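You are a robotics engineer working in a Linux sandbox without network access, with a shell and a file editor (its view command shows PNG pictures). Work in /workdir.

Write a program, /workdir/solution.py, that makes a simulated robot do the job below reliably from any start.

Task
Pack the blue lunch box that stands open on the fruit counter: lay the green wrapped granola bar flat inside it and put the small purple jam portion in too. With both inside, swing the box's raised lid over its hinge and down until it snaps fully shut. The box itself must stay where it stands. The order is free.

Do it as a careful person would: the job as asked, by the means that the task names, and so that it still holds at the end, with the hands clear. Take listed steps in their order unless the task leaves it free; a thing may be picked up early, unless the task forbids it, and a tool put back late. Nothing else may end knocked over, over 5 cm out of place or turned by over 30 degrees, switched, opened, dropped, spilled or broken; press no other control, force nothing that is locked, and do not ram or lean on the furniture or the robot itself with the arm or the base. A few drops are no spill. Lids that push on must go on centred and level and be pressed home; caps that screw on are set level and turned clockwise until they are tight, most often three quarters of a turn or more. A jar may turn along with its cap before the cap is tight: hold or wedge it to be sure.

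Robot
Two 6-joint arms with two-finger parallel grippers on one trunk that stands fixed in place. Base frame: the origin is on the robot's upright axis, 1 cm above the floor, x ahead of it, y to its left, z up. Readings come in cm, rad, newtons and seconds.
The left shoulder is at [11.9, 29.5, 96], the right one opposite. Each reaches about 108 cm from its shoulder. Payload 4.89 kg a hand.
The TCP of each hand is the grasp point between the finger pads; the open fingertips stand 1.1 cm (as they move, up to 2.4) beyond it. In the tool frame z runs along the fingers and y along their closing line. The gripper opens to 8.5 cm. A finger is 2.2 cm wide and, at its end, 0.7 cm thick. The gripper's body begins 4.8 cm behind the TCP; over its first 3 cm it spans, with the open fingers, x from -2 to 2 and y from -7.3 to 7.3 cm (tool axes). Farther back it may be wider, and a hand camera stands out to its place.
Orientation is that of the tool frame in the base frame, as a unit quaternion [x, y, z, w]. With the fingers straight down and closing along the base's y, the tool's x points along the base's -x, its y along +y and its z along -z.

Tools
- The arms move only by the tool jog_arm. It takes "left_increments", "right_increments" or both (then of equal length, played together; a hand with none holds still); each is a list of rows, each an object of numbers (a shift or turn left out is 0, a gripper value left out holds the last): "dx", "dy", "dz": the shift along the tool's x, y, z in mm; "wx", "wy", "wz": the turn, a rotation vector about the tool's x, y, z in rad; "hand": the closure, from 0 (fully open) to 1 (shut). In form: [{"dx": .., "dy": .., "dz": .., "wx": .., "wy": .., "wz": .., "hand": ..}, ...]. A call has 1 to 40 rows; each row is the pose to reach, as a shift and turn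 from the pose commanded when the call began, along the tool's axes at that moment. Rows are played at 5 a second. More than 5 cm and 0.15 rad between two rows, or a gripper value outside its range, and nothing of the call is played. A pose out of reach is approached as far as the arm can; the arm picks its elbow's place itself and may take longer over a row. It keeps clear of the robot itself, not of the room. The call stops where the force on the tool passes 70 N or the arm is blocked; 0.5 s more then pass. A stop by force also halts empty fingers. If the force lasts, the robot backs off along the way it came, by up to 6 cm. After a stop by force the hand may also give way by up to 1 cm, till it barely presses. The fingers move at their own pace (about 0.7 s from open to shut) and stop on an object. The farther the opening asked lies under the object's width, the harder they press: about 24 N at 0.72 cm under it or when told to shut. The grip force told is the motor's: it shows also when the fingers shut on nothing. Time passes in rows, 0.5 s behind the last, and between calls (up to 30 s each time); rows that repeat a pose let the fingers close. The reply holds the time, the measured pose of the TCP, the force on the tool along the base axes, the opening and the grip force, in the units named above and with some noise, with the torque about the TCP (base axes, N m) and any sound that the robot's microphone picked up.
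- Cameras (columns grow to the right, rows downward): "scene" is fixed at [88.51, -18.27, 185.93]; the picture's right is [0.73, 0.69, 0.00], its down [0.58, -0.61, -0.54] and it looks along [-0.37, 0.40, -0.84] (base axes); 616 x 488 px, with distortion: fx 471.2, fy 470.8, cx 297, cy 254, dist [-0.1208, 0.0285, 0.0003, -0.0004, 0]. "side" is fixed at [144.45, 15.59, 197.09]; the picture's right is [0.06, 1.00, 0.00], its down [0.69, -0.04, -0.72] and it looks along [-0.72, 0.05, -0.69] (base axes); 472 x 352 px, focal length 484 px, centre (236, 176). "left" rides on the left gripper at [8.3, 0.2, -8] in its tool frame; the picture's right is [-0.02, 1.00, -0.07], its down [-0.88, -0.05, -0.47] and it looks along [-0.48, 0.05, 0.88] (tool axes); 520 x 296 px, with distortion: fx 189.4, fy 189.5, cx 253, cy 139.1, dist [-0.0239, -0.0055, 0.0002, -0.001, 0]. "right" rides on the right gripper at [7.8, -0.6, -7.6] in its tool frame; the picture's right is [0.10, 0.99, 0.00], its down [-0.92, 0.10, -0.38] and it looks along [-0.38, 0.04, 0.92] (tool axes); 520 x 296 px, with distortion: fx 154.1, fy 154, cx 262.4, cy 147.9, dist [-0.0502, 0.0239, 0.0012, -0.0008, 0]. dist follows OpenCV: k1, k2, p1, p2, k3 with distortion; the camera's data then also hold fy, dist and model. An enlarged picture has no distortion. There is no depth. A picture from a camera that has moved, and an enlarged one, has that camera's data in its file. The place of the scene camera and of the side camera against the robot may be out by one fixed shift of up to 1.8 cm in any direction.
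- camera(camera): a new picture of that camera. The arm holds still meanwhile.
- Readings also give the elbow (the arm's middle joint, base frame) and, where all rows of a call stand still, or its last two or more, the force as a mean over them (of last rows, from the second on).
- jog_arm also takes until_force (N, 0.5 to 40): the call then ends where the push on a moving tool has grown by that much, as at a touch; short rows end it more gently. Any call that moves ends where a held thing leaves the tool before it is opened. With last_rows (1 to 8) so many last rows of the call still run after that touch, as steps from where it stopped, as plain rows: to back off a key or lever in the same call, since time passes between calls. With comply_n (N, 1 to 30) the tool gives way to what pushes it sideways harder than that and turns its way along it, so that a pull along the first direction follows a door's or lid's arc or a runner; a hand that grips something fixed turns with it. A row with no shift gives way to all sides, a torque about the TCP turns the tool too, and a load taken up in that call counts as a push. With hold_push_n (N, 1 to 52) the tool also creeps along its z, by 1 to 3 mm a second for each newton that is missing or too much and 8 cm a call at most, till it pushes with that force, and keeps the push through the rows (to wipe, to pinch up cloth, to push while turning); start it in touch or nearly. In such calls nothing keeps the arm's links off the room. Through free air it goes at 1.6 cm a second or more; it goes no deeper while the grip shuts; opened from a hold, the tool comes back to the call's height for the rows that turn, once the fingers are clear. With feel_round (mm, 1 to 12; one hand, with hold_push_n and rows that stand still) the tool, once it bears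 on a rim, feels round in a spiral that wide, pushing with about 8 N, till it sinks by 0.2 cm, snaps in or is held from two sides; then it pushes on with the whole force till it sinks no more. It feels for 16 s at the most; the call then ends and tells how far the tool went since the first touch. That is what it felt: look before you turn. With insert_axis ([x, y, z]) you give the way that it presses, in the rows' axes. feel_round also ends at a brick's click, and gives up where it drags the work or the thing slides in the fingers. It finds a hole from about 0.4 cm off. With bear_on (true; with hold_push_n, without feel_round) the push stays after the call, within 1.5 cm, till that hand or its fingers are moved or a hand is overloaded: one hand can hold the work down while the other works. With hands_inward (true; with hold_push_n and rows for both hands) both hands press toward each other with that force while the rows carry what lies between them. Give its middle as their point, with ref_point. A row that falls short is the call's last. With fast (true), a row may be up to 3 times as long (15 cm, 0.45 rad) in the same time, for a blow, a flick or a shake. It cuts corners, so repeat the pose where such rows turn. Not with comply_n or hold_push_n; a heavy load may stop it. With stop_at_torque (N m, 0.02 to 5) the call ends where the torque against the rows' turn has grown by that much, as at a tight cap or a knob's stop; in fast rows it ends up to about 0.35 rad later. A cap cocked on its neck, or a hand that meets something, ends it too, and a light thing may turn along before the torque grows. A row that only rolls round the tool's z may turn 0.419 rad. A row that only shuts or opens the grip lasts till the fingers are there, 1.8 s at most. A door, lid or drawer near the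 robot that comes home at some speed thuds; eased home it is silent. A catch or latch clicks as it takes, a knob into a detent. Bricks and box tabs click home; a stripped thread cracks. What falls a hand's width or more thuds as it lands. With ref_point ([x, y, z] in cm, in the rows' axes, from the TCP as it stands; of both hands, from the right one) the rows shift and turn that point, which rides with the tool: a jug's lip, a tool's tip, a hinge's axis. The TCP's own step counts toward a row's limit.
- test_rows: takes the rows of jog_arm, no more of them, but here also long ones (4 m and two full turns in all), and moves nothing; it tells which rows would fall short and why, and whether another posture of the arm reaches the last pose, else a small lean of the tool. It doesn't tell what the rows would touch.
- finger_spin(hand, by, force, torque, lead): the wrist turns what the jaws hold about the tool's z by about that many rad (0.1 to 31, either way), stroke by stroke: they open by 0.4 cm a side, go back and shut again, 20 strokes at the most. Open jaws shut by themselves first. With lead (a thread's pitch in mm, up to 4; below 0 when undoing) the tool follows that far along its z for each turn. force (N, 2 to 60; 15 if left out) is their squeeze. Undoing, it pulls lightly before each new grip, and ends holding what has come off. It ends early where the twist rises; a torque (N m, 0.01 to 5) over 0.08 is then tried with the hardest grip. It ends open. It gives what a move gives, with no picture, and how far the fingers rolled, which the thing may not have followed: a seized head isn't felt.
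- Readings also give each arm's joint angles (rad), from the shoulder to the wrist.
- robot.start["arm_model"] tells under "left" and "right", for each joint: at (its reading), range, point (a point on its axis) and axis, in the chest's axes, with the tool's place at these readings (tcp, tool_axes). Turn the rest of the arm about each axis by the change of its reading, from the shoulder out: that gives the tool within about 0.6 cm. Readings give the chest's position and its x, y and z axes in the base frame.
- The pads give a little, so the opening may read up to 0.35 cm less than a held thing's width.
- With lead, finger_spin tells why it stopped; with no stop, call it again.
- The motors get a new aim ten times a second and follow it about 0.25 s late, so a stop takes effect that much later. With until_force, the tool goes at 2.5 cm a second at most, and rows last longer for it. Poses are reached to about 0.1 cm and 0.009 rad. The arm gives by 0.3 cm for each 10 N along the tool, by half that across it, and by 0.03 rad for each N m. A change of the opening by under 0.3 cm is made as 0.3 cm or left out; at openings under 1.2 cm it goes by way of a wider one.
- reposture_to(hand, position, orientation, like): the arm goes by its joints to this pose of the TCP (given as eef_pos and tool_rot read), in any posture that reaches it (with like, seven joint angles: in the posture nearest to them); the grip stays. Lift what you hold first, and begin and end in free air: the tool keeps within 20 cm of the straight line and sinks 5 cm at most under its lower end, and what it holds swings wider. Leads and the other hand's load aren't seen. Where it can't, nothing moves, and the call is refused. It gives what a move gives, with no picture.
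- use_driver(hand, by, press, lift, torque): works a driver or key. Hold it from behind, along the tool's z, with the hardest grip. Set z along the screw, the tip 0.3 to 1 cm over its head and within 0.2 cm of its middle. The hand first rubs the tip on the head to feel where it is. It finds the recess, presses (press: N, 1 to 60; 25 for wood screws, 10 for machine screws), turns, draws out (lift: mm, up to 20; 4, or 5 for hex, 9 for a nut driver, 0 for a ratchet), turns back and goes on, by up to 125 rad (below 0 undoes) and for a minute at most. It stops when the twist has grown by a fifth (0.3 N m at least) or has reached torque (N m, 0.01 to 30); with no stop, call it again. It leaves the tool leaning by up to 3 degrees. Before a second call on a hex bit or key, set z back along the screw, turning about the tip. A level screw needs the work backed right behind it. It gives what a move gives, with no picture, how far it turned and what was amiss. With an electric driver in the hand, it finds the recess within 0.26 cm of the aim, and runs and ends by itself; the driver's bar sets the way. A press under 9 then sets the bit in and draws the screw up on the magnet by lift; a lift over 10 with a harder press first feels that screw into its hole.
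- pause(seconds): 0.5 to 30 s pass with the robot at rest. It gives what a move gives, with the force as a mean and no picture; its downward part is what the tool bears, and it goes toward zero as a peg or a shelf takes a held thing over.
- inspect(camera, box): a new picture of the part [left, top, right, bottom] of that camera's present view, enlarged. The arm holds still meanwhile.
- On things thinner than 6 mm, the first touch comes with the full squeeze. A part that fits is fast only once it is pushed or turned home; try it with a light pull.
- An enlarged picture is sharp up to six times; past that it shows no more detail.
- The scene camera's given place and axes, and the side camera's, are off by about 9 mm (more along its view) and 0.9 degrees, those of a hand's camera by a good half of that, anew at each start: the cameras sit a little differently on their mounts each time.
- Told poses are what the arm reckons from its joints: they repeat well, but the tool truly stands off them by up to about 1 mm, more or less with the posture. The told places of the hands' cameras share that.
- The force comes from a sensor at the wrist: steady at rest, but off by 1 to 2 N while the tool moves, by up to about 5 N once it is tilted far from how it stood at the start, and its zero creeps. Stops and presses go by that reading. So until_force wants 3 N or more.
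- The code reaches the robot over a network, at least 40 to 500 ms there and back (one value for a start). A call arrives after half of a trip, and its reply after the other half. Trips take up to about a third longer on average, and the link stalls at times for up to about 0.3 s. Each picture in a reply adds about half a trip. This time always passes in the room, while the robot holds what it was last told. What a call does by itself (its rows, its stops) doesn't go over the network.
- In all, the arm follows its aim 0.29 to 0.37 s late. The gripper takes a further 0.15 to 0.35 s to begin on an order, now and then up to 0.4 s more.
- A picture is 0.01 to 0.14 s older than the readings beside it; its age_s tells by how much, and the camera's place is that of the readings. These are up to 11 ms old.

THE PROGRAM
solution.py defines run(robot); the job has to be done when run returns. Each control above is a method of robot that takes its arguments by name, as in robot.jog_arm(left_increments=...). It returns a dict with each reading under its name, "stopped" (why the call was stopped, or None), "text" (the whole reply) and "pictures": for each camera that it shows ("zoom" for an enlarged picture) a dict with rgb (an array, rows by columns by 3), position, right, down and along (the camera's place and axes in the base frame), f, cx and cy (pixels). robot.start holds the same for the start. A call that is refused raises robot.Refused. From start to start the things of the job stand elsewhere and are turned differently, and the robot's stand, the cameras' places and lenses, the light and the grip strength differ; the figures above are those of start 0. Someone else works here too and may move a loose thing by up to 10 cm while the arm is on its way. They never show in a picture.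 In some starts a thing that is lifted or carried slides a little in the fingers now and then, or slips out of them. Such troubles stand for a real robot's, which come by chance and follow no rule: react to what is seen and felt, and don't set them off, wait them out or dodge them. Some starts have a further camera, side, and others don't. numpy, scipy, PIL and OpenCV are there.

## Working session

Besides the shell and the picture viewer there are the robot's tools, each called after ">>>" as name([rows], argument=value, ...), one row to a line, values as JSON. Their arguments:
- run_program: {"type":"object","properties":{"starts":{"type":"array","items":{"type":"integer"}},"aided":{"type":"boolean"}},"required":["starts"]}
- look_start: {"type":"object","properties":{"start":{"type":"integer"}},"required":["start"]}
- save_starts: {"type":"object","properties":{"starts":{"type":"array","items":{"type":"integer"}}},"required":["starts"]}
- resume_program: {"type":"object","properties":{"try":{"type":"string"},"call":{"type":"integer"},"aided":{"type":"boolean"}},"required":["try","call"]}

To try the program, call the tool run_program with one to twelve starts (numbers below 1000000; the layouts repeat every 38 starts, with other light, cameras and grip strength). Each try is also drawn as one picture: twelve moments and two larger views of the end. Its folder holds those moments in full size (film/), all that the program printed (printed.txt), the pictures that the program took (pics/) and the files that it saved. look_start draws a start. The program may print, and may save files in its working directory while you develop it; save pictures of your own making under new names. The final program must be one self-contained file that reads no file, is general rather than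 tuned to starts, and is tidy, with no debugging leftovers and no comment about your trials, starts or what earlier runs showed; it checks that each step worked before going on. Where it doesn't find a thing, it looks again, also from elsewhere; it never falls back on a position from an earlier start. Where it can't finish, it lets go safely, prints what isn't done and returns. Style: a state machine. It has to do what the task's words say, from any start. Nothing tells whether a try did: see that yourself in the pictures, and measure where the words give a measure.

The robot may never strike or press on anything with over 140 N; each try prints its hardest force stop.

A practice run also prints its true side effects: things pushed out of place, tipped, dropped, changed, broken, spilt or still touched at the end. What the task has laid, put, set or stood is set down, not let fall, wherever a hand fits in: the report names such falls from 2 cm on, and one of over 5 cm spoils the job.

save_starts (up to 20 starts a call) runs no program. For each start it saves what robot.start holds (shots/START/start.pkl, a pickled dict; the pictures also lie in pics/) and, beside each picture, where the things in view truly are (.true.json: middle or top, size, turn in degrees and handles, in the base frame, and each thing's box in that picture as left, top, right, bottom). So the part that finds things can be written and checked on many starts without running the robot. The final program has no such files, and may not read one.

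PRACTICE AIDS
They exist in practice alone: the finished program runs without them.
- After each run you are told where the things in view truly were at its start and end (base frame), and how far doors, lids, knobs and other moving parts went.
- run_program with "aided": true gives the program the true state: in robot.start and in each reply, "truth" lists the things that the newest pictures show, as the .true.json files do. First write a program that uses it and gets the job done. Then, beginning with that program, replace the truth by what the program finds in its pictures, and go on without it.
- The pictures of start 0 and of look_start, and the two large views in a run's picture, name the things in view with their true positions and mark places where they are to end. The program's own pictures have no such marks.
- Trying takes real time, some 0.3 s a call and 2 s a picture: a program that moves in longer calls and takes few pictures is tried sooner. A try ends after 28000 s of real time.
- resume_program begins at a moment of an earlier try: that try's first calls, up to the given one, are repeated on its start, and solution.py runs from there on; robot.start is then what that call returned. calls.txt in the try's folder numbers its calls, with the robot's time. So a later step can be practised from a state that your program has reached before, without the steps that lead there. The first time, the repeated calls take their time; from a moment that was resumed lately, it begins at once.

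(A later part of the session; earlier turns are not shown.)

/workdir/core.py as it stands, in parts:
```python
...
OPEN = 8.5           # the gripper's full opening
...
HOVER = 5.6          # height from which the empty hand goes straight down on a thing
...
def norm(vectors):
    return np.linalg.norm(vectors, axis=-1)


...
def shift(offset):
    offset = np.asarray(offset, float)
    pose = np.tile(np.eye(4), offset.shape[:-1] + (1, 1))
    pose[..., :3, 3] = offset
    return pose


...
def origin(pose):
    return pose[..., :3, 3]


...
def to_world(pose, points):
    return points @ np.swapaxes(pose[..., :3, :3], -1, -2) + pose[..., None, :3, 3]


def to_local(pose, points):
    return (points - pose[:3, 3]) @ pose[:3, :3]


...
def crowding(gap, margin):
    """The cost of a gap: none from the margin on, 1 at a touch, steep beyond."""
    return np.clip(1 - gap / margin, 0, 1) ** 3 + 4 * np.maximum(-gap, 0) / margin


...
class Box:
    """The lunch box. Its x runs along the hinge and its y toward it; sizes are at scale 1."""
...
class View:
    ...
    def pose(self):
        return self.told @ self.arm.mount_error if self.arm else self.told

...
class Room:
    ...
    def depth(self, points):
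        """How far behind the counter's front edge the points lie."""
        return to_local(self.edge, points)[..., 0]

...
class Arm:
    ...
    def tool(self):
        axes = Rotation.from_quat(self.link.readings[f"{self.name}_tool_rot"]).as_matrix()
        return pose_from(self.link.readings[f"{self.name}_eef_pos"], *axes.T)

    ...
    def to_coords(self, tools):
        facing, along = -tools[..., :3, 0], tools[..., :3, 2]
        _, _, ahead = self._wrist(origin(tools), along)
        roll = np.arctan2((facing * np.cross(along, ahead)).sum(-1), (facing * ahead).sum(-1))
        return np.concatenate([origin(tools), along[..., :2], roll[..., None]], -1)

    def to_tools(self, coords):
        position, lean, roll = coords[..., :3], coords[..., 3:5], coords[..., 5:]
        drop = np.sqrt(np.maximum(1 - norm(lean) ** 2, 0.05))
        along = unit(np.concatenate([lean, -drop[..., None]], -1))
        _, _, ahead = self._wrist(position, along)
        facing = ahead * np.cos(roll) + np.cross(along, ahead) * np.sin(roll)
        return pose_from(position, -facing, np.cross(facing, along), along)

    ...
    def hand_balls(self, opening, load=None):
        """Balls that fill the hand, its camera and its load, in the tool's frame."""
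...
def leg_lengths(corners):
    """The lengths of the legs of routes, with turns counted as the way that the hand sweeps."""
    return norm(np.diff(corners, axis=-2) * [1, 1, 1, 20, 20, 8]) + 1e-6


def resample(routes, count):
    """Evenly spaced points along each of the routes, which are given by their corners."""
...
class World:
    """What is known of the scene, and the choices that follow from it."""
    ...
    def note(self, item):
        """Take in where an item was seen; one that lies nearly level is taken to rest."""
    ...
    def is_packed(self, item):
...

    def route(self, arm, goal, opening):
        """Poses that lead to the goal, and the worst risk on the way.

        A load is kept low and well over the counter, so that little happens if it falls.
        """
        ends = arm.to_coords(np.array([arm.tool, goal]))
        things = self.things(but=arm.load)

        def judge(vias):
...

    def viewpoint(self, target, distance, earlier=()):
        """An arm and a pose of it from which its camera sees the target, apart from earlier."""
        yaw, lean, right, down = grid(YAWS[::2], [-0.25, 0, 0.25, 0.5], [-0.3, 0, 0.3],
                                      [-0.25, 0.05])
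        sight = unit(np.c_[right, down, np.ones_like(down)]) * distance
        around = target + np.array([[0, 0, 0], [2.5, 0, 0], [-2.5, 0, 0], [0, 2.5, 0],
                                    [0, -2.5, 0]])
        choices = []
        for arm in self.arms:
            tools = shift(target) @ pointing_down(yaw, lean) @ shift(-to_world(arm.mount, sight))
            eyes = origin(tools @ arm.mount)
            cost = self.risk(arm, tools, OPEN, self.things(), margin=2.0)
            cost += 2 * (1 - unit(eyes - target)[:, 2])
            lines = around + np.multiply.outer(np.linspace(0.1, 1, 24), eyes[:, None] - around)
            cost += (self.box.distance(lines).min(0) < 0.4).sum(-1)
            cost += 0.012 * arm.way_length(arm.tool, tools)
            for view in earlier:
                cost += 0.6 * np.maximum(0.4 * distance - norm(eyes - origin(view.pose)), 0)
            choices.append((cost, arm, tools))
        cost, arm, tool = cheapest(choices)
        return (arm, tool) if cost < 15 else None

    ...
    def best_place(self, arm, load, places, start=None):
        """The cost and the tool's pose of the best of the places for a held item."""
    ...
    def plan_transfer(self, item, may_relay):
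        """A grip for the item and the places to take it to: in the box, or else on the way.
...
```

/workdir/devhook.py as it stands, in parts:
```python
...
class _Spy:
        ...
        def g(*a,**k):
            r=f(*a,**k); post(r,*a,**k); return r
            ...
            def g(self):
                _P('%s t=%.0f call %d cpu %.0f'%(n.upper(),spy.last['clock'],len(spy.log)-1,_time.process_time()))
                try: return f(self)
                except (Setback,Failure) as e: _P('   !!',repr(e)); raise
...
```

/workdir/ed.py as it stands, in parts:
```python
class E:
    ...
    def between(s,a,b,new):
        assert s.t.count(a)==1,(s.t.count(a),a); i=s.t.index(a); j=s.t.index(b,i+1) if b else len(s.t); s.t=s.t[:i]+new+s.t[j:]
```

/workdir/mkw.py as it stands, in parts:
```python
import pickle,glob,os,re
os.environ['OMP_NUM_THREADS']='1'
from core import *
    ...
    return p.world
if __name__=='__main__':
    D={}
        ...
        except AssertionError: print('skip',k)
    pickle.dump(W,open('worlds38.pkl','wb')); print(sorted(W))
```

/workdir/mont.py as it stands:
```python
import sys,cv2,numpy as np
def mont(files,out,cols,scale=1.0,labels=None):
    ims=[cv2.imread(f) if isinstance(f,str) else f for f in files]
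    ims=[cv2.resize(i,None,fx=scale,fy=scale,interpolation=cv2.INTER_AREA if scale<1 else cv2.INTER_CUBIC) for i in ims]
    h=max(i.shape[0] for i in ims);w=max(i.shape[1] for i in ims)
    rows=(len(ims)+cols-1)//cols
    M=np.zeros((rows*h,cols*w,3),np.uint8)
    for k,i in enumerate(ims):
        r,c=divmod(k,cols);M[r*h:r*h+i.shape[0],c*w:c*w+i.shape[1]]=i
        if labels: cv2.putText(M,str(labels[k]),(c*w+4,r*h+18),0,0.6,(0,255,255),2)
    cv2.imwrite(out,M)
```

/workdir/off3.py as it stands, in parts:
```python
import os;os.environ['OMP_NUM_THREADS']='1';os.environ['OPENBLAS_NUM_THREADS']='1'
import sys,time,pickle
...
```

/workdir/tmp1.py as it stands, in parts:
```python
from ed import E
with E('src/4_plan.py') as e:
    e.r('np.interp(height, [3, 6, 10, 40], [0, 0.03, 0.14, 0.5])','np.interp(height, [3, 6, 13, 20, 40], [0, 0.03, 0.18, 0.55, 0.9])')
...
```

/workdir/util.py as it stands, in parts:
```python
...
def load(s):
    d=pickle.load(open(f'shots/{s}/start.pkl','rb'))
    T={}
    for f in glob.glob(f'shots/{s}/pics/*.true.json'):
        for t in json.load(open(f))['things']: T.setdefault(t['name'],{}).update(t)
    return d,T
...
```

View /workdir/v/a.png

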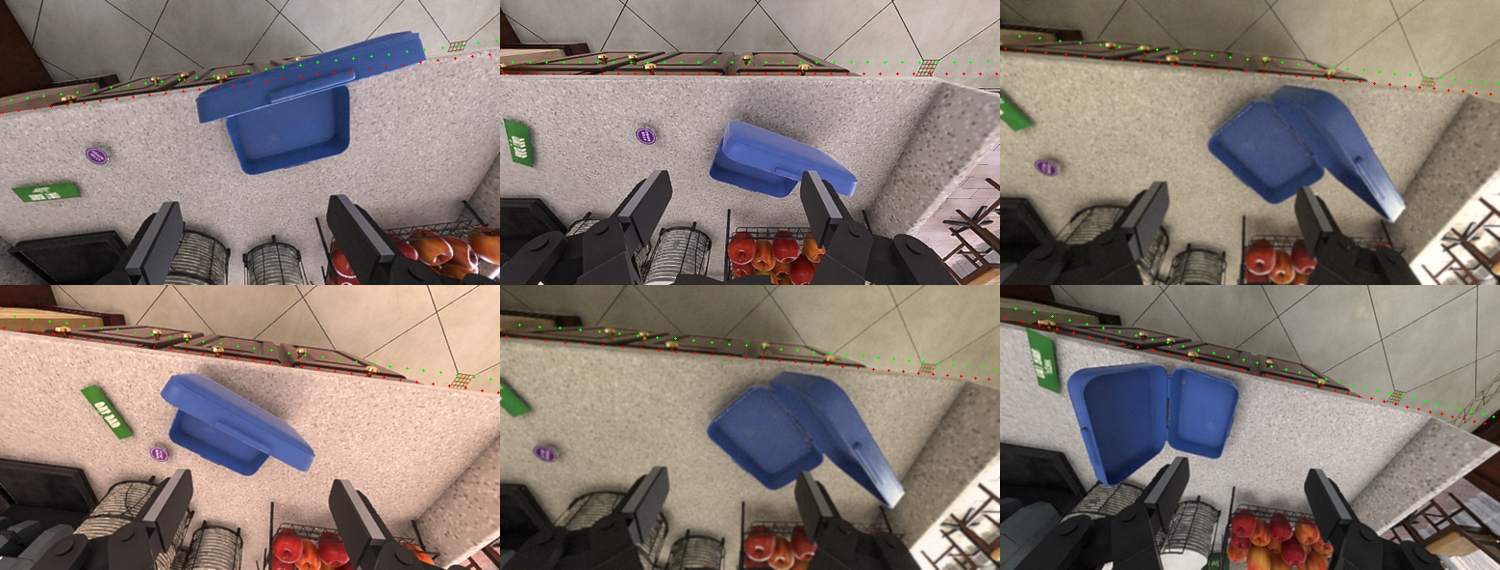

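```bash
cd /workdir; cat ed.py; python3 - <<'X'
from ed import E
with E('src/4_plan.py') as e:
    e.between('    def route(self, arm, goal, opening):','    def viewpoint(self','''    def fall_risk(self, load, tools):
        """How likely the load is lost if it falls; the higher the fall, the farther it bounces."""
        middles = origin(tools @ load.pose)
        height = np.maximum(middles[..., 2] - load.size[2] / 2 - self.room.level, 0)
        over_edge = stats.norm.sf(self.room.depth(middles), 0.6, 0.8 + 0.45 * height)
        return over_edge + (1 - over_edge) * np.interp(height, [2, 6, 13, 20, 60],
                                                       [0, 0.03, 0.18, 0.55, 1])

    def route_drafts(self, ends):
        """Rough routes: straight, bent toward the robot or away, over the box and around it."""
        straight = np.linspace(*ends, 5)
        square = ends[0] + np.outer([0, 0, 0.5, 1, 1], ends[1] - ends[0])
        drafts = [corners + np.outer([0, 1, 1, 1, 0], [ahead, 0, up, 0, 0, 0])
                  for corners in (straight, square)
                  for ahead, up in ((0, 0), (0, 6), (15, 3), (0, 20), (-12, 22), (-20, 5))]
        ys = np.linspace(*np.clip(to_local(self.box.pose, ends[:, :3])[:, 1], -10, 16), 3)
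        for side, berth in itertools.product((-1, 1), (4.0, 7.0)):
            beside = np.c_[np.full(3, side * (Box.RIM[0] + berth)), ys, [3.0, 3.5, 6.5]]
            drafts.append(straight.copy())
            drafts[-1][1:-1, :3] = to_world(self.box.frame, beside)
            drafts[-1][1:-1, 3:5] = -0.35 * side * self.box.pose[:2, 0]
        return np.array(drafts)

    def route(self, arm, goal, opening):
        """Poses that lead to the goal, and the worst risk on the way.

        Drafts are improved by random changes, and after each stage the better half goes on.
        """
        things = self.things(but=arm.load)
        balls = arm.hand_balls(opening, arm.load)

        def judge(routes):
            tools = arm.to_tools(resample(routes, 40))
            risk = self.risk(arm, tools, opening, things, arm.load, margin=1.5)
            lowest = (to_world(tools, balls[:, :3])[..., 2] - balls[:, 3]).min(-1)
            toll = 0.01 + risk + crowding(lowest - self.room.level - 0.5, 1.8)
            if arm.load:
                toll += self.fall_risk(arm.load, tools)
            worst = risk.max(1)
            return toll.mean(1) * leg_lengths(routes).sum(1) + worst + 12 * worst ** 2, worst

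        ends = arm.to_coords(np.array([arm.tool, goal]))
        routes, span = self.route_drafts(ends), leg_lengths(ends)[0]
        _, worst = judge(routes[:1])
        if worst[0] > 0.02 or (arm.load and span > 10):
            spread = np.array([6, 6, 4, 0.15, 0.15, 0.6]) * np.clip(span / 30, 0.3, 1.2)
            for shrink in 0.65 ** np.arange(5):
                for _ in range(6 if arm.load else 2):
                    variants = self.vary_routes(routes, spread * shrink)
                    cost = judge(np.concatenate(variants))[0].reshape(len(routes), -1)
                    routes = variants[np.arange(len(routes)), cost.argmin(1)]
                routes = routes[np.argsort(cost.min(1))[:(len(routes) + 1) // 2]]
            _, worst = judge(routes)
        return arm.to_tools(resample(routes[:1], 100)[0]), worst[0]

    def vary_routes(self, routes, spread):
        """For each route, itself and variants of it with the same ends."""
        variants = np.repeat(routes[:, None], 96 // len(routes), 1)
        corners = variants[:, 1:, 1:-1]
        own, common = self.random.normal(size=(2, *corners.shape))
        own, common = (own, common) * (self.random.random((2, *corners.shape)) < 0.3)
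        corners += (own + common[:, :, :1]) * spread * self.random.random(own[..., :1, :1].shape)
        return variants

''')
X
sed -n '/def vary_routes/,/def viewpoint/p' src/4_plan.py | tail -5
./build.sh
cat > off4.py <<'E'
import os;os.environ['OMP_NUM_THREADS']='1';os.environ['OPENBLAS_NUM_THREADS']='1'
import sys,time,pickle
from core import *
import core
from multiprocessing import Pool
W=pickle.load(open('worlds38.pkl','rb'))
if 'old' in sys.argv:
    import final_v1; World.route=final_v1.World.route
def put(a,T):
    a.link.readings[a.name+'_eef_pos']=origin(T);a.link.readings[a.name+'_tool_rot']=Rotation.from_matrix(T[:3,:3]).as_quat()
def one(s):
    w=W[s];out=[];tot=0;tm=0;er=[]
    for a in w.arms: put(a,a.rest)
    for n in list(w.items):
        for k in range(4):
            it=w.items[n];g,pl=w.plan_transfer(it,k<3);a=g.arm
            r,_=w.route(a,shift(HOVER*Z)@g.tool,OPEN); er.append(w.risk(a,r,OPEN,w.things(),None,1.5).max())
            put(a,shift(3*Z)@g.tool);a.load=replace(it,pose=g.hold)
            c,T=w.best_place(a,a.load,pl,g.tool);t=time.process_time();r,risk=w.route(a,shift(w.box.entry_height*Z)@T,it.size[1]);tm=max(tm,time.process_time()-t)
            h=origin(r@g.hold);dl=np.r_[0,leg_lengths(a.to_coords(r))];loss=(w.fall_risk(a.load,r)*dl).sum();top=h[:,2].max()-w.box.floor-.8
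            fine=w.risk(a,r,it.size[1],w.things(but=it),a.load,1.5).max()
            lean=np.degrees(np.arccos(-r[:,2,2])).max()
            it=w.note(replace(it,pose=T@g.hold));a.load=None;put(a,a.rest);tot+=loss
            if loss>2.5 or fine>.6: out.append('%s%s L%.0f d%.0f top%.0f ln%.0f r%.1f'%(n[0],a.name[0],loss,w.room.depth(h).min(),top,lean,fine))
            if w.is_packed(it): break
    return s,out,tot,tm,er
if __name__=='__main__':
    with Pool() as p: res=p.map(one,sorted(W))
    print(' | '.join('%d: %s'%(r[0],', '.join(r[1])) for r in res if r[1])); print('loss',sum(r[2] for r in res),'time',max(r[3] for r in res),'empty',np.sort(sum((r[4] for r in res),[]))[-8:].round(1))
E
time python3 off4.py old; time python3 off4.py
```

```text
class E:
    def __init__(s,p): s.p='/workdir/'+p; s.t=open(s.p).read()
    def __enter__(s): return s
    def __exit__(s,e,*a):
        if e is None: open(s.p,'w').write(s.t)
    def r(s,a,b):
        assert s.t.count(a)==1,(s.t.count(a),a[:80]); s.t=s.t.replace(a,b)
    def between(s,a,b,new):
        assert s.t.count(a)==1,(s.t.count(a),a); i=s.t.index(a); j=s.t.index(b,i+1) if b else len(s.t); s.t=s.t[:i]+new+s.t[j:]
        own, common = (own, common) * (self.random.random((2, *corners.shape)) < 0.3)
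        corners += (own + common[:, :, :1]) * spread * self.random.random(own[..., :1, :1].shape)
        return variants

    def viewpoint(self, target, distance, earlier=()):
1: jl L4 d6 top8 ln12 r0.3 | 3: gr L1 d18 top6 ln41 r0.7 | 12: gr L1 d14 top7 ln24 r1.5 | 15: gr L24 d10 top25 ln19 r0.4, jl L20 d12 top24 ln17 r0.1 | 23: gl L19 d15 top22 ln17 r0.1, jl L22 d4 top21 ln12 r0.0 | 25: gl L21 d14 top25 ln24 r0.1, jl L16 d12 top19 ln19 r0.2 | 27: gr L21 d7 top24 ln19 r0.1, jl L21 d7 top23 ln22 r0.1 | 29: gl L24 d8 top23 ln6 r0.0, jr L0 d12 top5 ln36 r2.2, jl L40 d-12 top7 ln17 r0.2 | 31: jl L41 d-2 top27 ln24 r0.1 | 33: gl L16 d7 top17 ln28 r0.1, jl L13 d11 top15 ln29 r0.2 | 36: gr L25 d8 top24 ln29 r0.1, jr L22 d8 top23 ln20 r3.6 | 37: gl L7 d3 top8 ln35 r0.0, jl L5 d4 top8 ln3 r0.1
loss 407.08595756477024 time 1.0180272919999993 empty [0.2 0.2 0.3 0.3 0.9 1.2 1.5 1.8]
3: gr L1 d18 top6 ln38 r0.7 | 12: gr L1 d16 top6 ln27 r1.5 | 15: gr L8 d-0 top5 ln33 r0.3 | 23: gl L5 d2 top7 ln35 r0.1 | 25: gl L15 d-2 top7 ln28 r0.1, jl L3 d3 top6 ln31 r0.1 | 27: gr L18 d7 top22 ln16 r0.1, jl L17 d13 top22 ln28 r0.1 | 29: gl L19 d9 top23 ln12 r0.1, jr L0 d12 top5 ln36 r2.2, jl L8 d1 top7 ln37 r0.2 | 31: jl L4 d7 top7 ln37 r0.1 | 33: gl L3 d7 top8 ln25 r0.1 | 36: gr L18 d8 top20 ln36 r0.0, jr L7 d14 top14 ln21 r3.1 | 37: gl L3 d3 top6 ln30 r0.1
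loss 169.687795068493 time 3.8422614609999997 empty [0.2 0.2 0.3 0.3 0.9 1.2 1.5 1.8]
real	1m25.121s
user	2m44.649s
sys	0m0.946s

real	2m46.767s
user	5m13.636s
sys	0m0.809s
```

```bash
cd /workdir; python3 - <<'X'
from ed import E
with E('src/5_machine.py') as e:
    e.r('''        if halt_at_box:
            ends =''','''        step = 2.0 if arm.load or risk > 0.3 else 3.5
        if halt_at_box:
            ends =''')
    e.r('''            tools = tools[:max(clear.sum(), 1)]
        step = 2.0 if arm.load or risk > 0.3 else 3.5
''','''            tools = tools[:max(clear.sum(), 1)]
        elif arm.load:
            step = 1.3
''')
with E('src/4_plan.py') as e:
    e.r('''        square = ends[0] + np.outer([0, 0, 0.5, 1, 1], ends[1] - ends[0])
''','')
    e.r('for corners in (straight, square)','for corners in (straight, straight[[0, 0, 2, 4, 4]])')
X
./build.sh; awk 'length>100{print FILENAME": "FNR}' core.py; cat lg.sh
```

```text
#!/bin/sh
# brief log of a run: lg.sh runs/011_start3
for d in "$@"; do echo "== $d"; grep -E "^ +(lower|!!|SHORT (0\.[5-9]|[1-9])|call)|risk ([1-9]|0\.[5-9])|Error|Traceback" $d/log.txt | sed -e 's/^ *//' -e 's/ via .* risk/ risk/' -e 's/ w .*//' -e 's/stopped in row.*left the tool.*/SLIP/' | cut -c1-160 | tr '\n' ';'; echo; done
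```

>>> run_program(starts=[281,289,291,295,297,299,301,302,303,290])

```text
start 281: the program ran to its end; ended at 284 s after 111 calls; force stops 0; side effects: none; picture: runs/022_start281/film.png
truly, at the start (base frame, cm): granola bar middle [88.8, -22.0, 93.5], turned 123.0 degrees; lunch box top [73.3, 21.7, 93.1], turned 175.0 degrees; jam portion middle [73.4, -30.7, 93.5], turned -5.0 degrees; lunch box lid middle [72.3, 10.4, 103.8], turned to 105.0 degrees (shut 0.0, open 105.0)
truly, at the end (base frame, cm): granola bar middle [71.0, 22.4, 93.9], turned -167.0 degrees; lunch box top [73.3, 21.7, 93.1], turned 175.0 degrees; jam portion middle [75.7, 18.5, 93.9], turned -101.0 degrees; lunch box lid middle [73.3, 22.0, 99.4], turned to -0.0 degrees (shut 0.0, open 105.0)
truly, parts that move: lunch box lid turns from 0 (shut) to 105 (open) degrees: 105 at the start, -0 to 105 on the way, -0 at the end; bowl drawer slides from 0 (shut) to 360 (open) mm: 0 at the start, 0 to 0 on the way, 0 at the end; fruit drawer slides from 0 (shut) to 360 (open) mm: 0 at the start, 0 to 0 on the way, 0 at the end; spoon lever slides from 0 (shut) to 18 (open) mm: -0 at the start, -0 to -0 on the way, -0 at the end; cutlery drawer slides from 0 (shut) to 360 (open) mm: 0 at the start, 0 to 0 on the way, 0 at the end
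Done: the bar and the jam are in the box, and its lid is snapped shut.
SUR CHO APP GRI CAR SET LOC CHO APP GRI CAR SET LOC CHO APP GRI CAR SET LOC CHO SWI CHE PRE

start 289: the program ran to its end; ended at 244 s after 102 calls; force stops 0; side effects: none; picture: runs/022_start289/film.png
truly, at the start (base frame, cm): granola bar middle [83.5, -12.8, 94.6], turned 27.0 degrees; lunch box top [77.4, 27.5, 94.2], turned 172.0 degrees; jam portion middle [64.3, -11.5, 94.7], turned 88.0 degrees; lunch box lid middle [75.9, 16.7, 104.5], turned to 105.0 degrees (shut 0.0, open 105.0)
truly, at the end (base frame, cm): granola bar middle [76.5, 28.9, 95.0], turned 5.0 degrees; lunch box top [77.4, 27.5, 94.2], turned 172.0 degrees; jam portion middle [79.6, 24.4, 95.1], turned 20.0 degrees; lunch box lid middle [77.4, 27.7, 100.3], turned to -0.0 degrees (shut 0.0, open 105.0)
truly, parts that move: lunch box lid turns from 0 (shut) to 105 (open) degrees: 105 at the start, -0 to 105 on the way, -0 at the end; spoon lever slides from 0 (shut) to 18 (open) mm: -0 at the start, -0 to -0 on the way, -0 at the end; fork lever slides from 0 (shut) to 18 (open) mm: -0 at the start, -0 to -0 on the way, -0 at the end; cutlery drawer slides from 0 (shut) to 360 (open) mm: 0 at the start, 0 to 0 on the way, 0 at the end; bowl drawer slides from 0 (shut) to 360 (open) mm: 0 at the start, 0 to 0 on the way, 0 at the end; fruit drawer slides from 0 (shut) to 360 (open) mm: 0 at the start, 0 to 0 on the way, 0 at the end
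Done: the bar and the jam are in the box, and its lid is snapped shut.
SUR CHO APP LOC CHO APP GRI CAR SET LOC CHO APP GRI CAR SET LOC CHO SWI CHE PRE

start 291: the program ran to its end; ended at 311 s after 117 calls; force stops 0; side effects: none; picture: runs/022_start291/film.png
truly, at the start (base frame, cm): granola bar middle [73.0, -3.7, 94.5], turned 175.0 degrees; lunch box top [71.5, 50.5, 94.0], turned 169.0 degrees; jam portion middle [69.1, 8.8, 94.5], turned -148.0 degrees; lunch box lid middle [69.2, 39.0, 105.0], turned to 105.0 degrees (shut 0.0, open 105.0)
truly, at the end (base frame, cm): granola bar middle [68.7, 51.4, 94.9], turned -172.0 degrees; lunch box top [71.5, 50.5, 94.0], turned 169.0 degrees; jam portion middle [74.7, 48.2, 95.7], turned -167.0 degrees; lunch box lid middle [71.5, 50.7, 100.6], turned to -0.0 degrees (shut 0.0, open 105.0)
truly, parts that move: lunch box lid turns from 0 (shut) to 105 (open) degrees: 105 at the start, -0 to 105 on the way, -0 at the end; spoon lever slides from 0 (shut) to 18 (open) mm: -0 at the start, -0 to -0 on the way, -0 at the end; cutlery drawer slides from 0 (shut) to 360 (open) mm: 0 at the start, 0 to 0 on the way, 0 at the end; fruit drawer slides from 0 (shut) to 360 (open) mm: 0 at the start, 0 to 0 on the way, 0 at the end; bowl drawer slides from 0 (shut) to 360 (open) mm: 0 at the start, 0 to 0 on the way, 0 at the end
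The jam portion slipped from the fingers.
Done: the bar and the jam are in the box, and its lid is snapped shut.
SUR CHO APP GRI CAR SET LOC CHO APP GRI CAR LOC CHO APP LOC CHO APP GRI CAR SET LOC CHO SWI CHE PRE

start 295: the program ran to its end; ended at 340 s after 140 calls; force stops 0; side effects: none; picture: runs/022_start295/film.png
truly, at the start (base frame, cm): granola bar middle [76.6, -14.3, 94.9], turned 162.0 degrees; lunch box top [80.7, 11.1, 94.4], turned 125.0 degrees; jam portion middle [76.5, -5.5, 94.9], turned 25.0 degrees; lunch box lid middle [71.1, 4.3, 105.6], turned to 105.0 degrees (shut 0.0, open 105.0)
truly, at the end (base frame, cm): granola bar middle [79.7, 13.2, 95.3], turned 143.0 degrees; lunch box top [80.7, 11.1, 94.5], turned 125.0 degrees; jam portion middle [80.2, 6.4, 95.4], turned -152.0 degrees; lunch box lid middle [81.0, 11.3, 101.1], turned to -0.0 degrees (shut 0.0, open 105.0)
truly, parts that move: lunch box lid turns from 0 (shut) to 105 (open) degrees: 105 at the start, -0 to 105 on the way, -0 at the end; bowl drawer slides from 0 (shut) to 360 (open) mm: 0 at the start, 0 to 0 on the way, 0 at the end; cutlery drawer slides from 0 (shut) to 360 (open) mm: 0 at the start, 0 to 0 on the way, 0 at the end; fruit drawer slides from 0 (shut) to 360 (open) mm: 0 at the start, 0 to 0 on the way, 0 at the end
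Done: the bar and the jam are in the box, and its lid is snapped shut.
SUR CHO APP GRI CAR SET LOC CHO APP GRI CAR SET LOC CHO APP GRI CAR SET LOC CHO APP GRI CAR SET LOC CHO SWI CHE PRE

start 297: the program ran to its end; ended at 224 s after 90 calls; force stops 0; side effects: none; picture: runs/022_start297/film.png
truly, at the start (base frame, cm): granola bar middle [76.6, -10.3, 94.7], turned 160.0 degrees; lunch box top [71.1, 9.0, 94.2], turned 122.0 degrees; jam portion middle [65.0, -9.4, 94.7], turned -142.0 degrees; lunch box lid middle [61.5, 3.0, 104.9], turned to 105.0 degrees (shut 0.0, open 105.0)
truly, at the end (base frame, cm): granola bar middle [72.7, 7.3, 95.1], turned 104.0 degrees; lunch box top [71.1, 9.0, 94.2], turned 122.0 degrees; jam portion middle [66.6, 11.2, 95.1], turned -19.0 degrees; lunch box lid middle [71.3, 9.1, 100.6], turned to -0.0 degrees (shut 0.0, open 105.0)
truly, parts that move: lunch box lid turns from 0 (shut) to 105 (open) degrees: 105 at the start, -0 to 105 on the way, -0 at the end; bowl drawer slides from 0 (shut) to 360 (open) mm: 0 at the start, 0 to 0 on the way, 0 at the end; fruit drawer slides from 0 (shut) to 360 (open) mm: 0 at the start, 0 to 0 on the way, 0 at the end; cutlery drawer slides from 0 (shut) to 360 (open) mm: 0 at the start, 0 to 0 on the way, 0 at the end
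Done: the bar and the jam are in the box, and its lid is snapped shut.
SUR CHO APP GRI CAR SET LOC CHO APP GRI CAR SET LOC CHO SWI CHE PRE

start 299: the program ran to its end; ended at 315 s after 119 calls; force stops 0; side effects: none; picture: runs/022_start299/film.png
truly, at the start (base frame, cm): granola bar middle [64.0, -28.2, 95.2], turned -34.0 degrees; lunch box top [82.6, 15.0, 94.8], turned 103.0 degrees; jam portion middle [67.9, -13.6, 95.2], turned -135.0 degrees; lunch box lid middle [72.4, 12.6, 104.7], turned to 105.0 degrees (shut 0.0, open 105.0)
truly, at the end (base frame, cm): granola bar middle [83.9, 13.5, 95.6], turned 86.0 degrees; lunch box top [82.6, 15.0, 94.8], turned 103.0 degrees; jam portion middle [79.6, 18.1, 95.6], turned 87.0 degrees; lunch box lid middle [82.8, 15.1, 100.7], turned to -0.0 degrees (shut 0.0, open 105.0)
truly, parts that move: lunch box lid turns from 0 (shut) to 105 (open) degrees: 105 at the start, -0 to 105 on the way, -0 at the end; bowl drawer slides from 0 (shut) to 360 (open) mm: 0 at the start, 0 to 0 on the way, 0 at the end; cutlery drawer slides from 0 (shut) to 360 (open) mm: 0 at the start, 0 to 0 on the way, 0 at the end; fruit drawer slides from 0 (shut) to 360 (open) mm: 0 at the start, 0 to 0 on the way, 0 at the end
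Done: the bar and the jam are in the box, and its lid is snapped shut.
SUR CHO APP LOC CHO APP GRI CAR SET LOC CHO APP GRI CAR SET LOC CHO APP GRI CAR SET LOC CHO SWI CHE PRE

start 301: the program ran to its end; ended at 285 s after 115 calls; force stops 0; side effects: none; picture: runs/022_start301/film.png
truly, at the start (base frame, cm): granola bar middle [70.6, -35.3, 94.1], turned -178.0 degrees; lunch box top [73.6, 20.6, 93.7], turned 173.0 degrees; jam portion middle [80.3, 1.3, 94.2], turned 79.0 degrees; lunch box lid middle [72.2, 9.1, 104.7], turned to 105.0 degrees (shut 0.0, open 105.0)
truly, at the end (base frame, cm): granola bar middle [72.6, 21.1, 94.5], turned -169.0 degrees; lunch box top [73.6, 20.6, 93.7], turned 173.0 degrees; jam portion middle [77.6, 17.1, 94.6], turned -63.0 degrees; lunch box lid middle [73.6, 20.9, 100.3], turned to -0.0 degrees (shut 0.0, open 105.0)
truly, parts that move: lunch box lid turns from 0 (shut) to 105 (open) degrees: 105 at the start, -0 to 105 on the way, -0 at the end; cutlery drawer slides from 0 (shut) to 360 (open) mm: 0 at the start, 0 to 0 on the way, 0 at the end; bowl drawer slides from 0 (shut) to 360 (open) mm: 0 at the start, 0 to 0 on the way, 0 at the end; fruit drawer slides from 0 (shut) to 360 (open) mm: 0 at the start, 0 to 0 on the way, 0 at the end
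Done: the bar and the jam are in the box, and its lid is snapped shut.
SUR CHO APP LOC CHO APP GRI CAR SET LOC CHO APP GRI CAR SET LOC CHO APP GRI CAR SET LOC CHO SWI CHE PRE

start 302: the program ran to its end; ended at 267 s after 101 calls; force stops 0; side effects: none; picture: runs/022_start302/film.png
truly, at the start (base frame, cm): granola bar middle [63.5, -44.3, 93.7], turned -166.0 degrees; lunch box top [66.8, -1.3, 93.2], turned -174.0 degrees; jam portion middle [87.0, -15.3, 93.8], turned -73.0 degrees; lunch box lid middle [68.0, -12.3, 103.7], turned to 105.0 degrees (shut 0.0, open 105.0); lunch box middle [66.8, -1.3, 95.0], turned -174.0 degrees
truly, at the end (base frame, cm): granola bar middle [65.8, 0.0, 94.1], turned -161.0 degrees; lunch box top [66.9, -1.3, 93.2], turned -174.0 degrees; jam portion middle [70.6, -3.7, 94.2], turned -83.0 degrees; lunch box lid middle [66.8, -1.0, 99.5], turned to -0.0 degrees (shut 0.0, open 105.0)
truly, parts that move: lunch box lid turns from 0 (shut) to 105 (open) degrees: 105 at the start, -0 to 105 on the way, -0 at the end; cutlery drawer slides from 0 (shut) to 360 (open) mm: 0 at the start, 0 to 0 on the way, 0 at the end; fork lever slides from 0 (shut) to 18 (open) mm: -0 at the start, -0 to -0 on the way, -0 at the end; spoon lever slides from 0 (shut) to 18 (open) mm: -0 at the start, -0 to -0 on the way, -0 at the end; bowl drawer slides from 0 (shut) to 360 (open) mm: 0 at the start, 0 to 0 on the way, 0 at the end
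Trying again: the right hand met something on its way down.
Done: the bar and the jam are in the box, and its lid is snapped shut.
SUR CHO APP GRI LOC CHO APP GRI CAR SET LOC CHO APP GRI CAR SET LOC CHO SWI CHE PRE

start 303: the program ran to its end; ended at 226 s after 96 calls; force stops 0; side effects: none; picture: runs/022_start303/film.png
truly, at the start (base frame, cm): granola bar middle [75.1, 28.2, 94.9], turned 40.0 degrees; lunch box top [68.1, 50.8, 94.5], turned -141.0 degrees; jam portion middle [78.3, 10.4, 94.9], turned -9.0 degrees; lunch box lid middle [75.7, 41.6, 105.8], turned to 105.0 degrees (shut 0.0, open 105.0)
truly, at the end (base frame, cm): granola bar middle [65.5, 49.7, 95.4], turned 58.0 degrees; lunch box top [68.1, 50.8, 94.5], turned -141.0 degrees; jam portion middle [72.5, 51.3, 95.4], turned -44.0 degrees; lunch box lid middle [68.0, 51.0, 101.2], turned to -0.0 degrees (shut 0.0, open 105.0); lunch box middle [68.1, 50.8, 96.4], turned -141.0 degrees
truly, parts that move: lunch box lid turns from 0 (shut) to 105 (open) degrees: 105 at the start, -0 to 105 on the way, -0 at the end; spoon lever slides from 0 (shut) to 18 (open) mm: -0 at the start, -0 to -0 on the way, -0 at the end; bowl drawer slides from 0 (shut) to 360 (open) mm: 0 at the start, 0 to 0 on the way, 0 at the end; fruit drawer slides from 0 (shut) to 360 (open) mm: 0 at the start, 0 to 0 on the way, 0 at the end
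Done: the bar and the jam are in the box, and its lid is snapped shut.
SUR CHO APP LOC CHO APP GRI CAR SET LOC CHO APP GRI CAR SET LOC CHO SWI CHE PRE

start 290: the program ran to its end; ended at 351 s after 148 calls; force stops 0; side effects: none; picture: runs/022_start290/film.png
truly, at the start (base frame, cm): granola bar middle [87.2, 3.0, 95.0], turned 93.0 degrees; lunch box top [85.0, 44.9, 94.6], turned 40.0 degrees; jam portion middle [72.4, -10.4, 95.1], turned -170.0 degrees; lunch box lid middle [77.7, 53.7, 105.4], turned to 105.0 degrees (shut 0.0, open 105.0)
truly, at the end (base frame, cm): granola bar middle [83.9, 42.7, 95.4], turned -158.0 degrees; lunch box top [85.0, 44.9, 94.6], turned 40.0 degrees; jam portion middle [85.9, 48.7, 96.2], turned -26.0 degrees; lunch box lid middle [85.2, 44.7, 101.0], turned to -0.0 degrees (shut 0.0, open 105.0)
truly, parts that move: lunch box lid turns from 0 (shut) to 105 (open) degrees: 105 at the start, -0 to 105 on the way, -0 at the end; bowl drawer slides from 0 (shut) to 360 (open) mm: 0 at the start, 0 to 0 on the way, 0 at the end; fruit drawer slides from 0 (shut) to 360 (open) mm: 0 at the start, 0 to 0 on the way, 0 at the end; cutlery drawer slides from 0 (shut) to 360 (open) mm: 0 at the start, 0 to 0 on the way, 0 at the end
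The granola bar slipped from the fingers.
The jam portion slipped from the fingers.
Done: the bar and the jam are in the box, and its lid is snapped shut.
SUR CHO APP GRI CAR LOC CHO APP GRI CAR SET LOC CHO APP GRI CAR LOC CHO APP GRI CAR SET LOC CHO SWI CHE PRE
```

```bash
cd /workdir; ./lg.sh runs/022_start302 runs/022_start291 runs/022_start290; grep -h " top " runs/022_*/log.txt | sed -e 's/.* top //' | tr '\n' ';' | sed 's/risk //g'; echo; for s in 291 290; do awk '/SLIP|left the tool/{n++} {L[NR]=$0; if($0~/left the tool/) k=NR} END{for(i=k;i<=NR;i++){ if(L[i]~/^SWING/) break; print L[i]}}' runs/022_start$s/log.txt | grep -v -E "route|box \[" | cut -c1-110 | uniq | awk '/fit/{c++; if(c>2) next} !/fit/{c=0} {print}'; echo; done; sed -n 5,16p runs/022_start302/log.txt | cut -c1-150; cat lv.py
```

```text
== runs/022_start302
lower 1.06;!! Setback('the right hand met something on its way down');lower -0.58;lower -0.07;route right [ 86.9 -15.3 101.1] lean 12 roll 72 risk 1.01;lower -0.65;route right [ 70.5  -3.5 101. ] lean 12 roll 94 risk 1.83;lower 0.04;lower 0.3;call 96 ['heard: click'];lower -0.21;
== runs/022_start291
lower -0.34;lower 0.27;lower -0.44;call 60 ['SLIP;lower None;lower -0.22;lower 0.5;call 112 ['heard: click'];lower -0.0;
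== runs/022_start290
lower -0.18;call 36 ['SLIP;lower -0.18;lower -0.07;lower -0.22;call 73 ['SLIP;route left [ 96.6  49.7 105.2] lean 14 roll 163 risk 0.70;route left [ 71.4  35.2 106.4] lean 14 roll 154 risk 0.63;lower None;lower -0.24;lower 0.73;lower 0.69;call 143 ['heard: click'];lower 0.18;
6.5 0.29;6.2 0.30;5.0 0.00;5.0 0.00;5.9 0.02;5.6 0.01;5.6 0.10;6.3 0.06;6.0 0.05;6.1 0.01;5.5 0.03;5.5 0.00;5.5 0.00;5.5 0.00;5.4 0.00;5.6 0.00;7.3 0.06;6.2 0.20;5.5 0.03;7.6 0.02;6.1 0.02;5.2 0.03;5.2 0.00;7.1 0.08;5.7 0.00;5.2 3.07;5.2 0.00;6.3 0.06;6.0 0.08;5.6 0.01;5.6 0.01;22.2 0.07;21.8 0.02;4.6 0.00;4.6 0.00;9.3 0.06;5.9 0.00;13.6 0.05;12.5 0.01;5.1 0.00;5.1 0.00;21.9 0.03;21.4 0.05;6.4 0.87;6.2 0.09;20.5 0.04;20.1 0.03;5.4 1.83;5.6 0.00;5.7 0.04;6.2 0.04;6.1 0.03;6.2 0.07;
   call 60 ['stopped in row 13 (left hand): the held thing left the tool; the commanded pose is now the measur
   open 5.39 -> 5.41 0.1
LOCATE t=157 call 62 cpu 20
   fit 3 jam [61.2  28.08 94.41] yaw 0.7 tilt 0.0 size [4.59 4.59] share 0.00
   fit 3 jam [66.76 22.79 92.78] yaw 148.0 tilt 2.2 size [4.6 4.6] share 0.51
CHOOSE t=171 call 71 cpu 21
APPROACH t=171 call 71 cpu 21
   fit 1 jam [66.94 23.45 95.21] yaw 155.7 tilt 73.7 size [4.6 4.6] share 0.00
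LOCATE t=180 call 73 cpu 22
   fit 2 jam [67.02 23.53 95.13] yaw 156.5 tilt 72.2 size [4.6 4.6] share 1.00
   fit 2 jam [66.92 23.35 94.3 ] yaw 149.7 tilt 3.0 size [4.6 4.6] share 0.64
CHOOSE t=197 call 81 cpu 24
APPROACH t=197 call 81 cpu 24
   fit 1 jam [67.54 24.74 95.36] yaw 146.0 tilt 48.1 size [4.6 4.6] share 0.00
GRIP t=201 call 83 cpu 25
   lower None w 6.08 sq 0.0
   open 3.85 -> 4.19 7.9
CARRY t=214 call 87 cpu 25
SET_DOWN t=221 call 89 cpu 28
   lower -0.22 w 4.03 sq 4.6
   open 5.40 -> 5.38 0.1
LOCATE t=242 call 94 cpu 31
   fit 2 jam [75.87 46.58 94.95] yaw -85.4 tilt 0.9 size [4.6 4.6] share 0.60
   fit 2 gra [68.83 51.29 95.29] yaw 7.3 tilt 0.6 size [11.45  3.66] share 1.00
CHOOSE t=251 call 98 cpu 32

   call 73 ['stopped in row 6 (left hand): the held thing left the tool; the commanded pose is now the measure
   open 4.88 -> 4.83 0.1
LOCATE t=168 call 75 cpu 28
   SHORT 0.48 0.025 left [100.8  40.8 103.6] lean 28 roll 9 for left [101.3  40.9 103.6] lean 29 roll 7 [-0.15
   SHORT 0.25 0.030 left [ 96.8  49.7 105.2] lean 15 roll 161 for left [ 96.6  49.7 105.2] lean 14 roll 163 [-
   fit 3 jam [74.38 -4.83 94.91] yaw -7.6 tilt 0.0 size [4.08 4.08] share 0.00
   fit 3 jam [73.48 -4.6  93.53] yaw -9.1 tilt 7.3 size [4.08 4.08] share 0.58
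CHOOSE t=232 call 108 cpu 35
APPROACH t=232 call 108 cpu 35
   fit 1 jam [73.85 -4.   95.69] yaw 93.6 tilt 74.8 size [4.01 4.01] share 1.00
GRIP t=237 call 110 cpu 36
   lower None w 5.53 sq 0.1
   open 3.26 -> 3.6 12.9
CARRY t=248 call 114 cpu 36
SET_DOWN t=257 call 117 cpu 39
   lower -0.24 w 3.53 sq 10.1
   open 4.81 -> 4.79 0.1
LOCATE t=275 call 122 cpu 41
   fit 2 jam [86.04 47.84 95.23] yaw 109.9 tilt 29.9 size [4.01 4.01] share 1.00
   fit 2 jam [86.01 48.03 94.82] yaw 29.8 tilt 27.6 size [4.01 4.01] share 1.00
CHOOSE t=284 call 126 cpu 42

CHOOSE t=50 call 28 cpu 9
APPROACH t=50 call 28 cpu 9
   route right [ 62.5 -44.5 101.2] lean 24 roll -34 via [ 45. -35. 116.] [ 54. -40. 109.] risk 0.00
   fit 1 gra [ 63.38 -44.27  93.77] yaw 14.0 tilt 0.0 size [13.06  4.18] share 1.00
GRIP t=63 call 31 cpu 10
   lower 1.06 w 5.64 sq 0.4
   !! Setback('the right hand met something on its way down')
LOCATE t=71 call 34 cpu 10
   route right [ 67.2 -37.5 104.9] lean 14 roll -63 via [ 60. -41. 110.] [ 62. -36. 113.] risk 0.00
   route right [ 72.4 -41.3 104. ] lean 14 roll -96 via [ 69. -39. 105.] [ 71. -40. 104.] risk 0.00
   route right [ 57.5 -44.8 104. ] lean 14 roll -134 via [ 67. -41. 102.] [ 61. -43. 103.] risk 0.07
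   fit 3 gra [ 66.73 -48.91  93.62] yaw 3.6 tilt 0.9 size [13.17  4.21] share 1.00
import pickle,sys,glob,numpy as np,cv2
from mont import mont
def L(run): return pickle.load(open(glob.glob(f'/workdir/runs/{run}')[0]+'/log.pkl','rb'))
def pics(run,a,b): return [(i,r['pictures']['zoom']['rgb'][...,::-1]) for i,(n,k,r) in enumerate(L(run)) if n=='inspect' and a<=i<=b]
if __name__=='__main__':
    P=[]
    for s in sys.argv[1:]:
        run,a,b=s.split(':'); P+=[(run[9:]+':'+str(i),p) for i,p in pics(run,int(a),int(b))]
    mont([p for _,p in P],'v/a.png',3,1,[i for i,_ in P]); print(len(P))
```

```bash
cd /workdir; python3 lv.py 022_start291:55:98; cp v/a.png v/b.png; python3 lv.py 022_start290:68:126
```

```text
14
19
```

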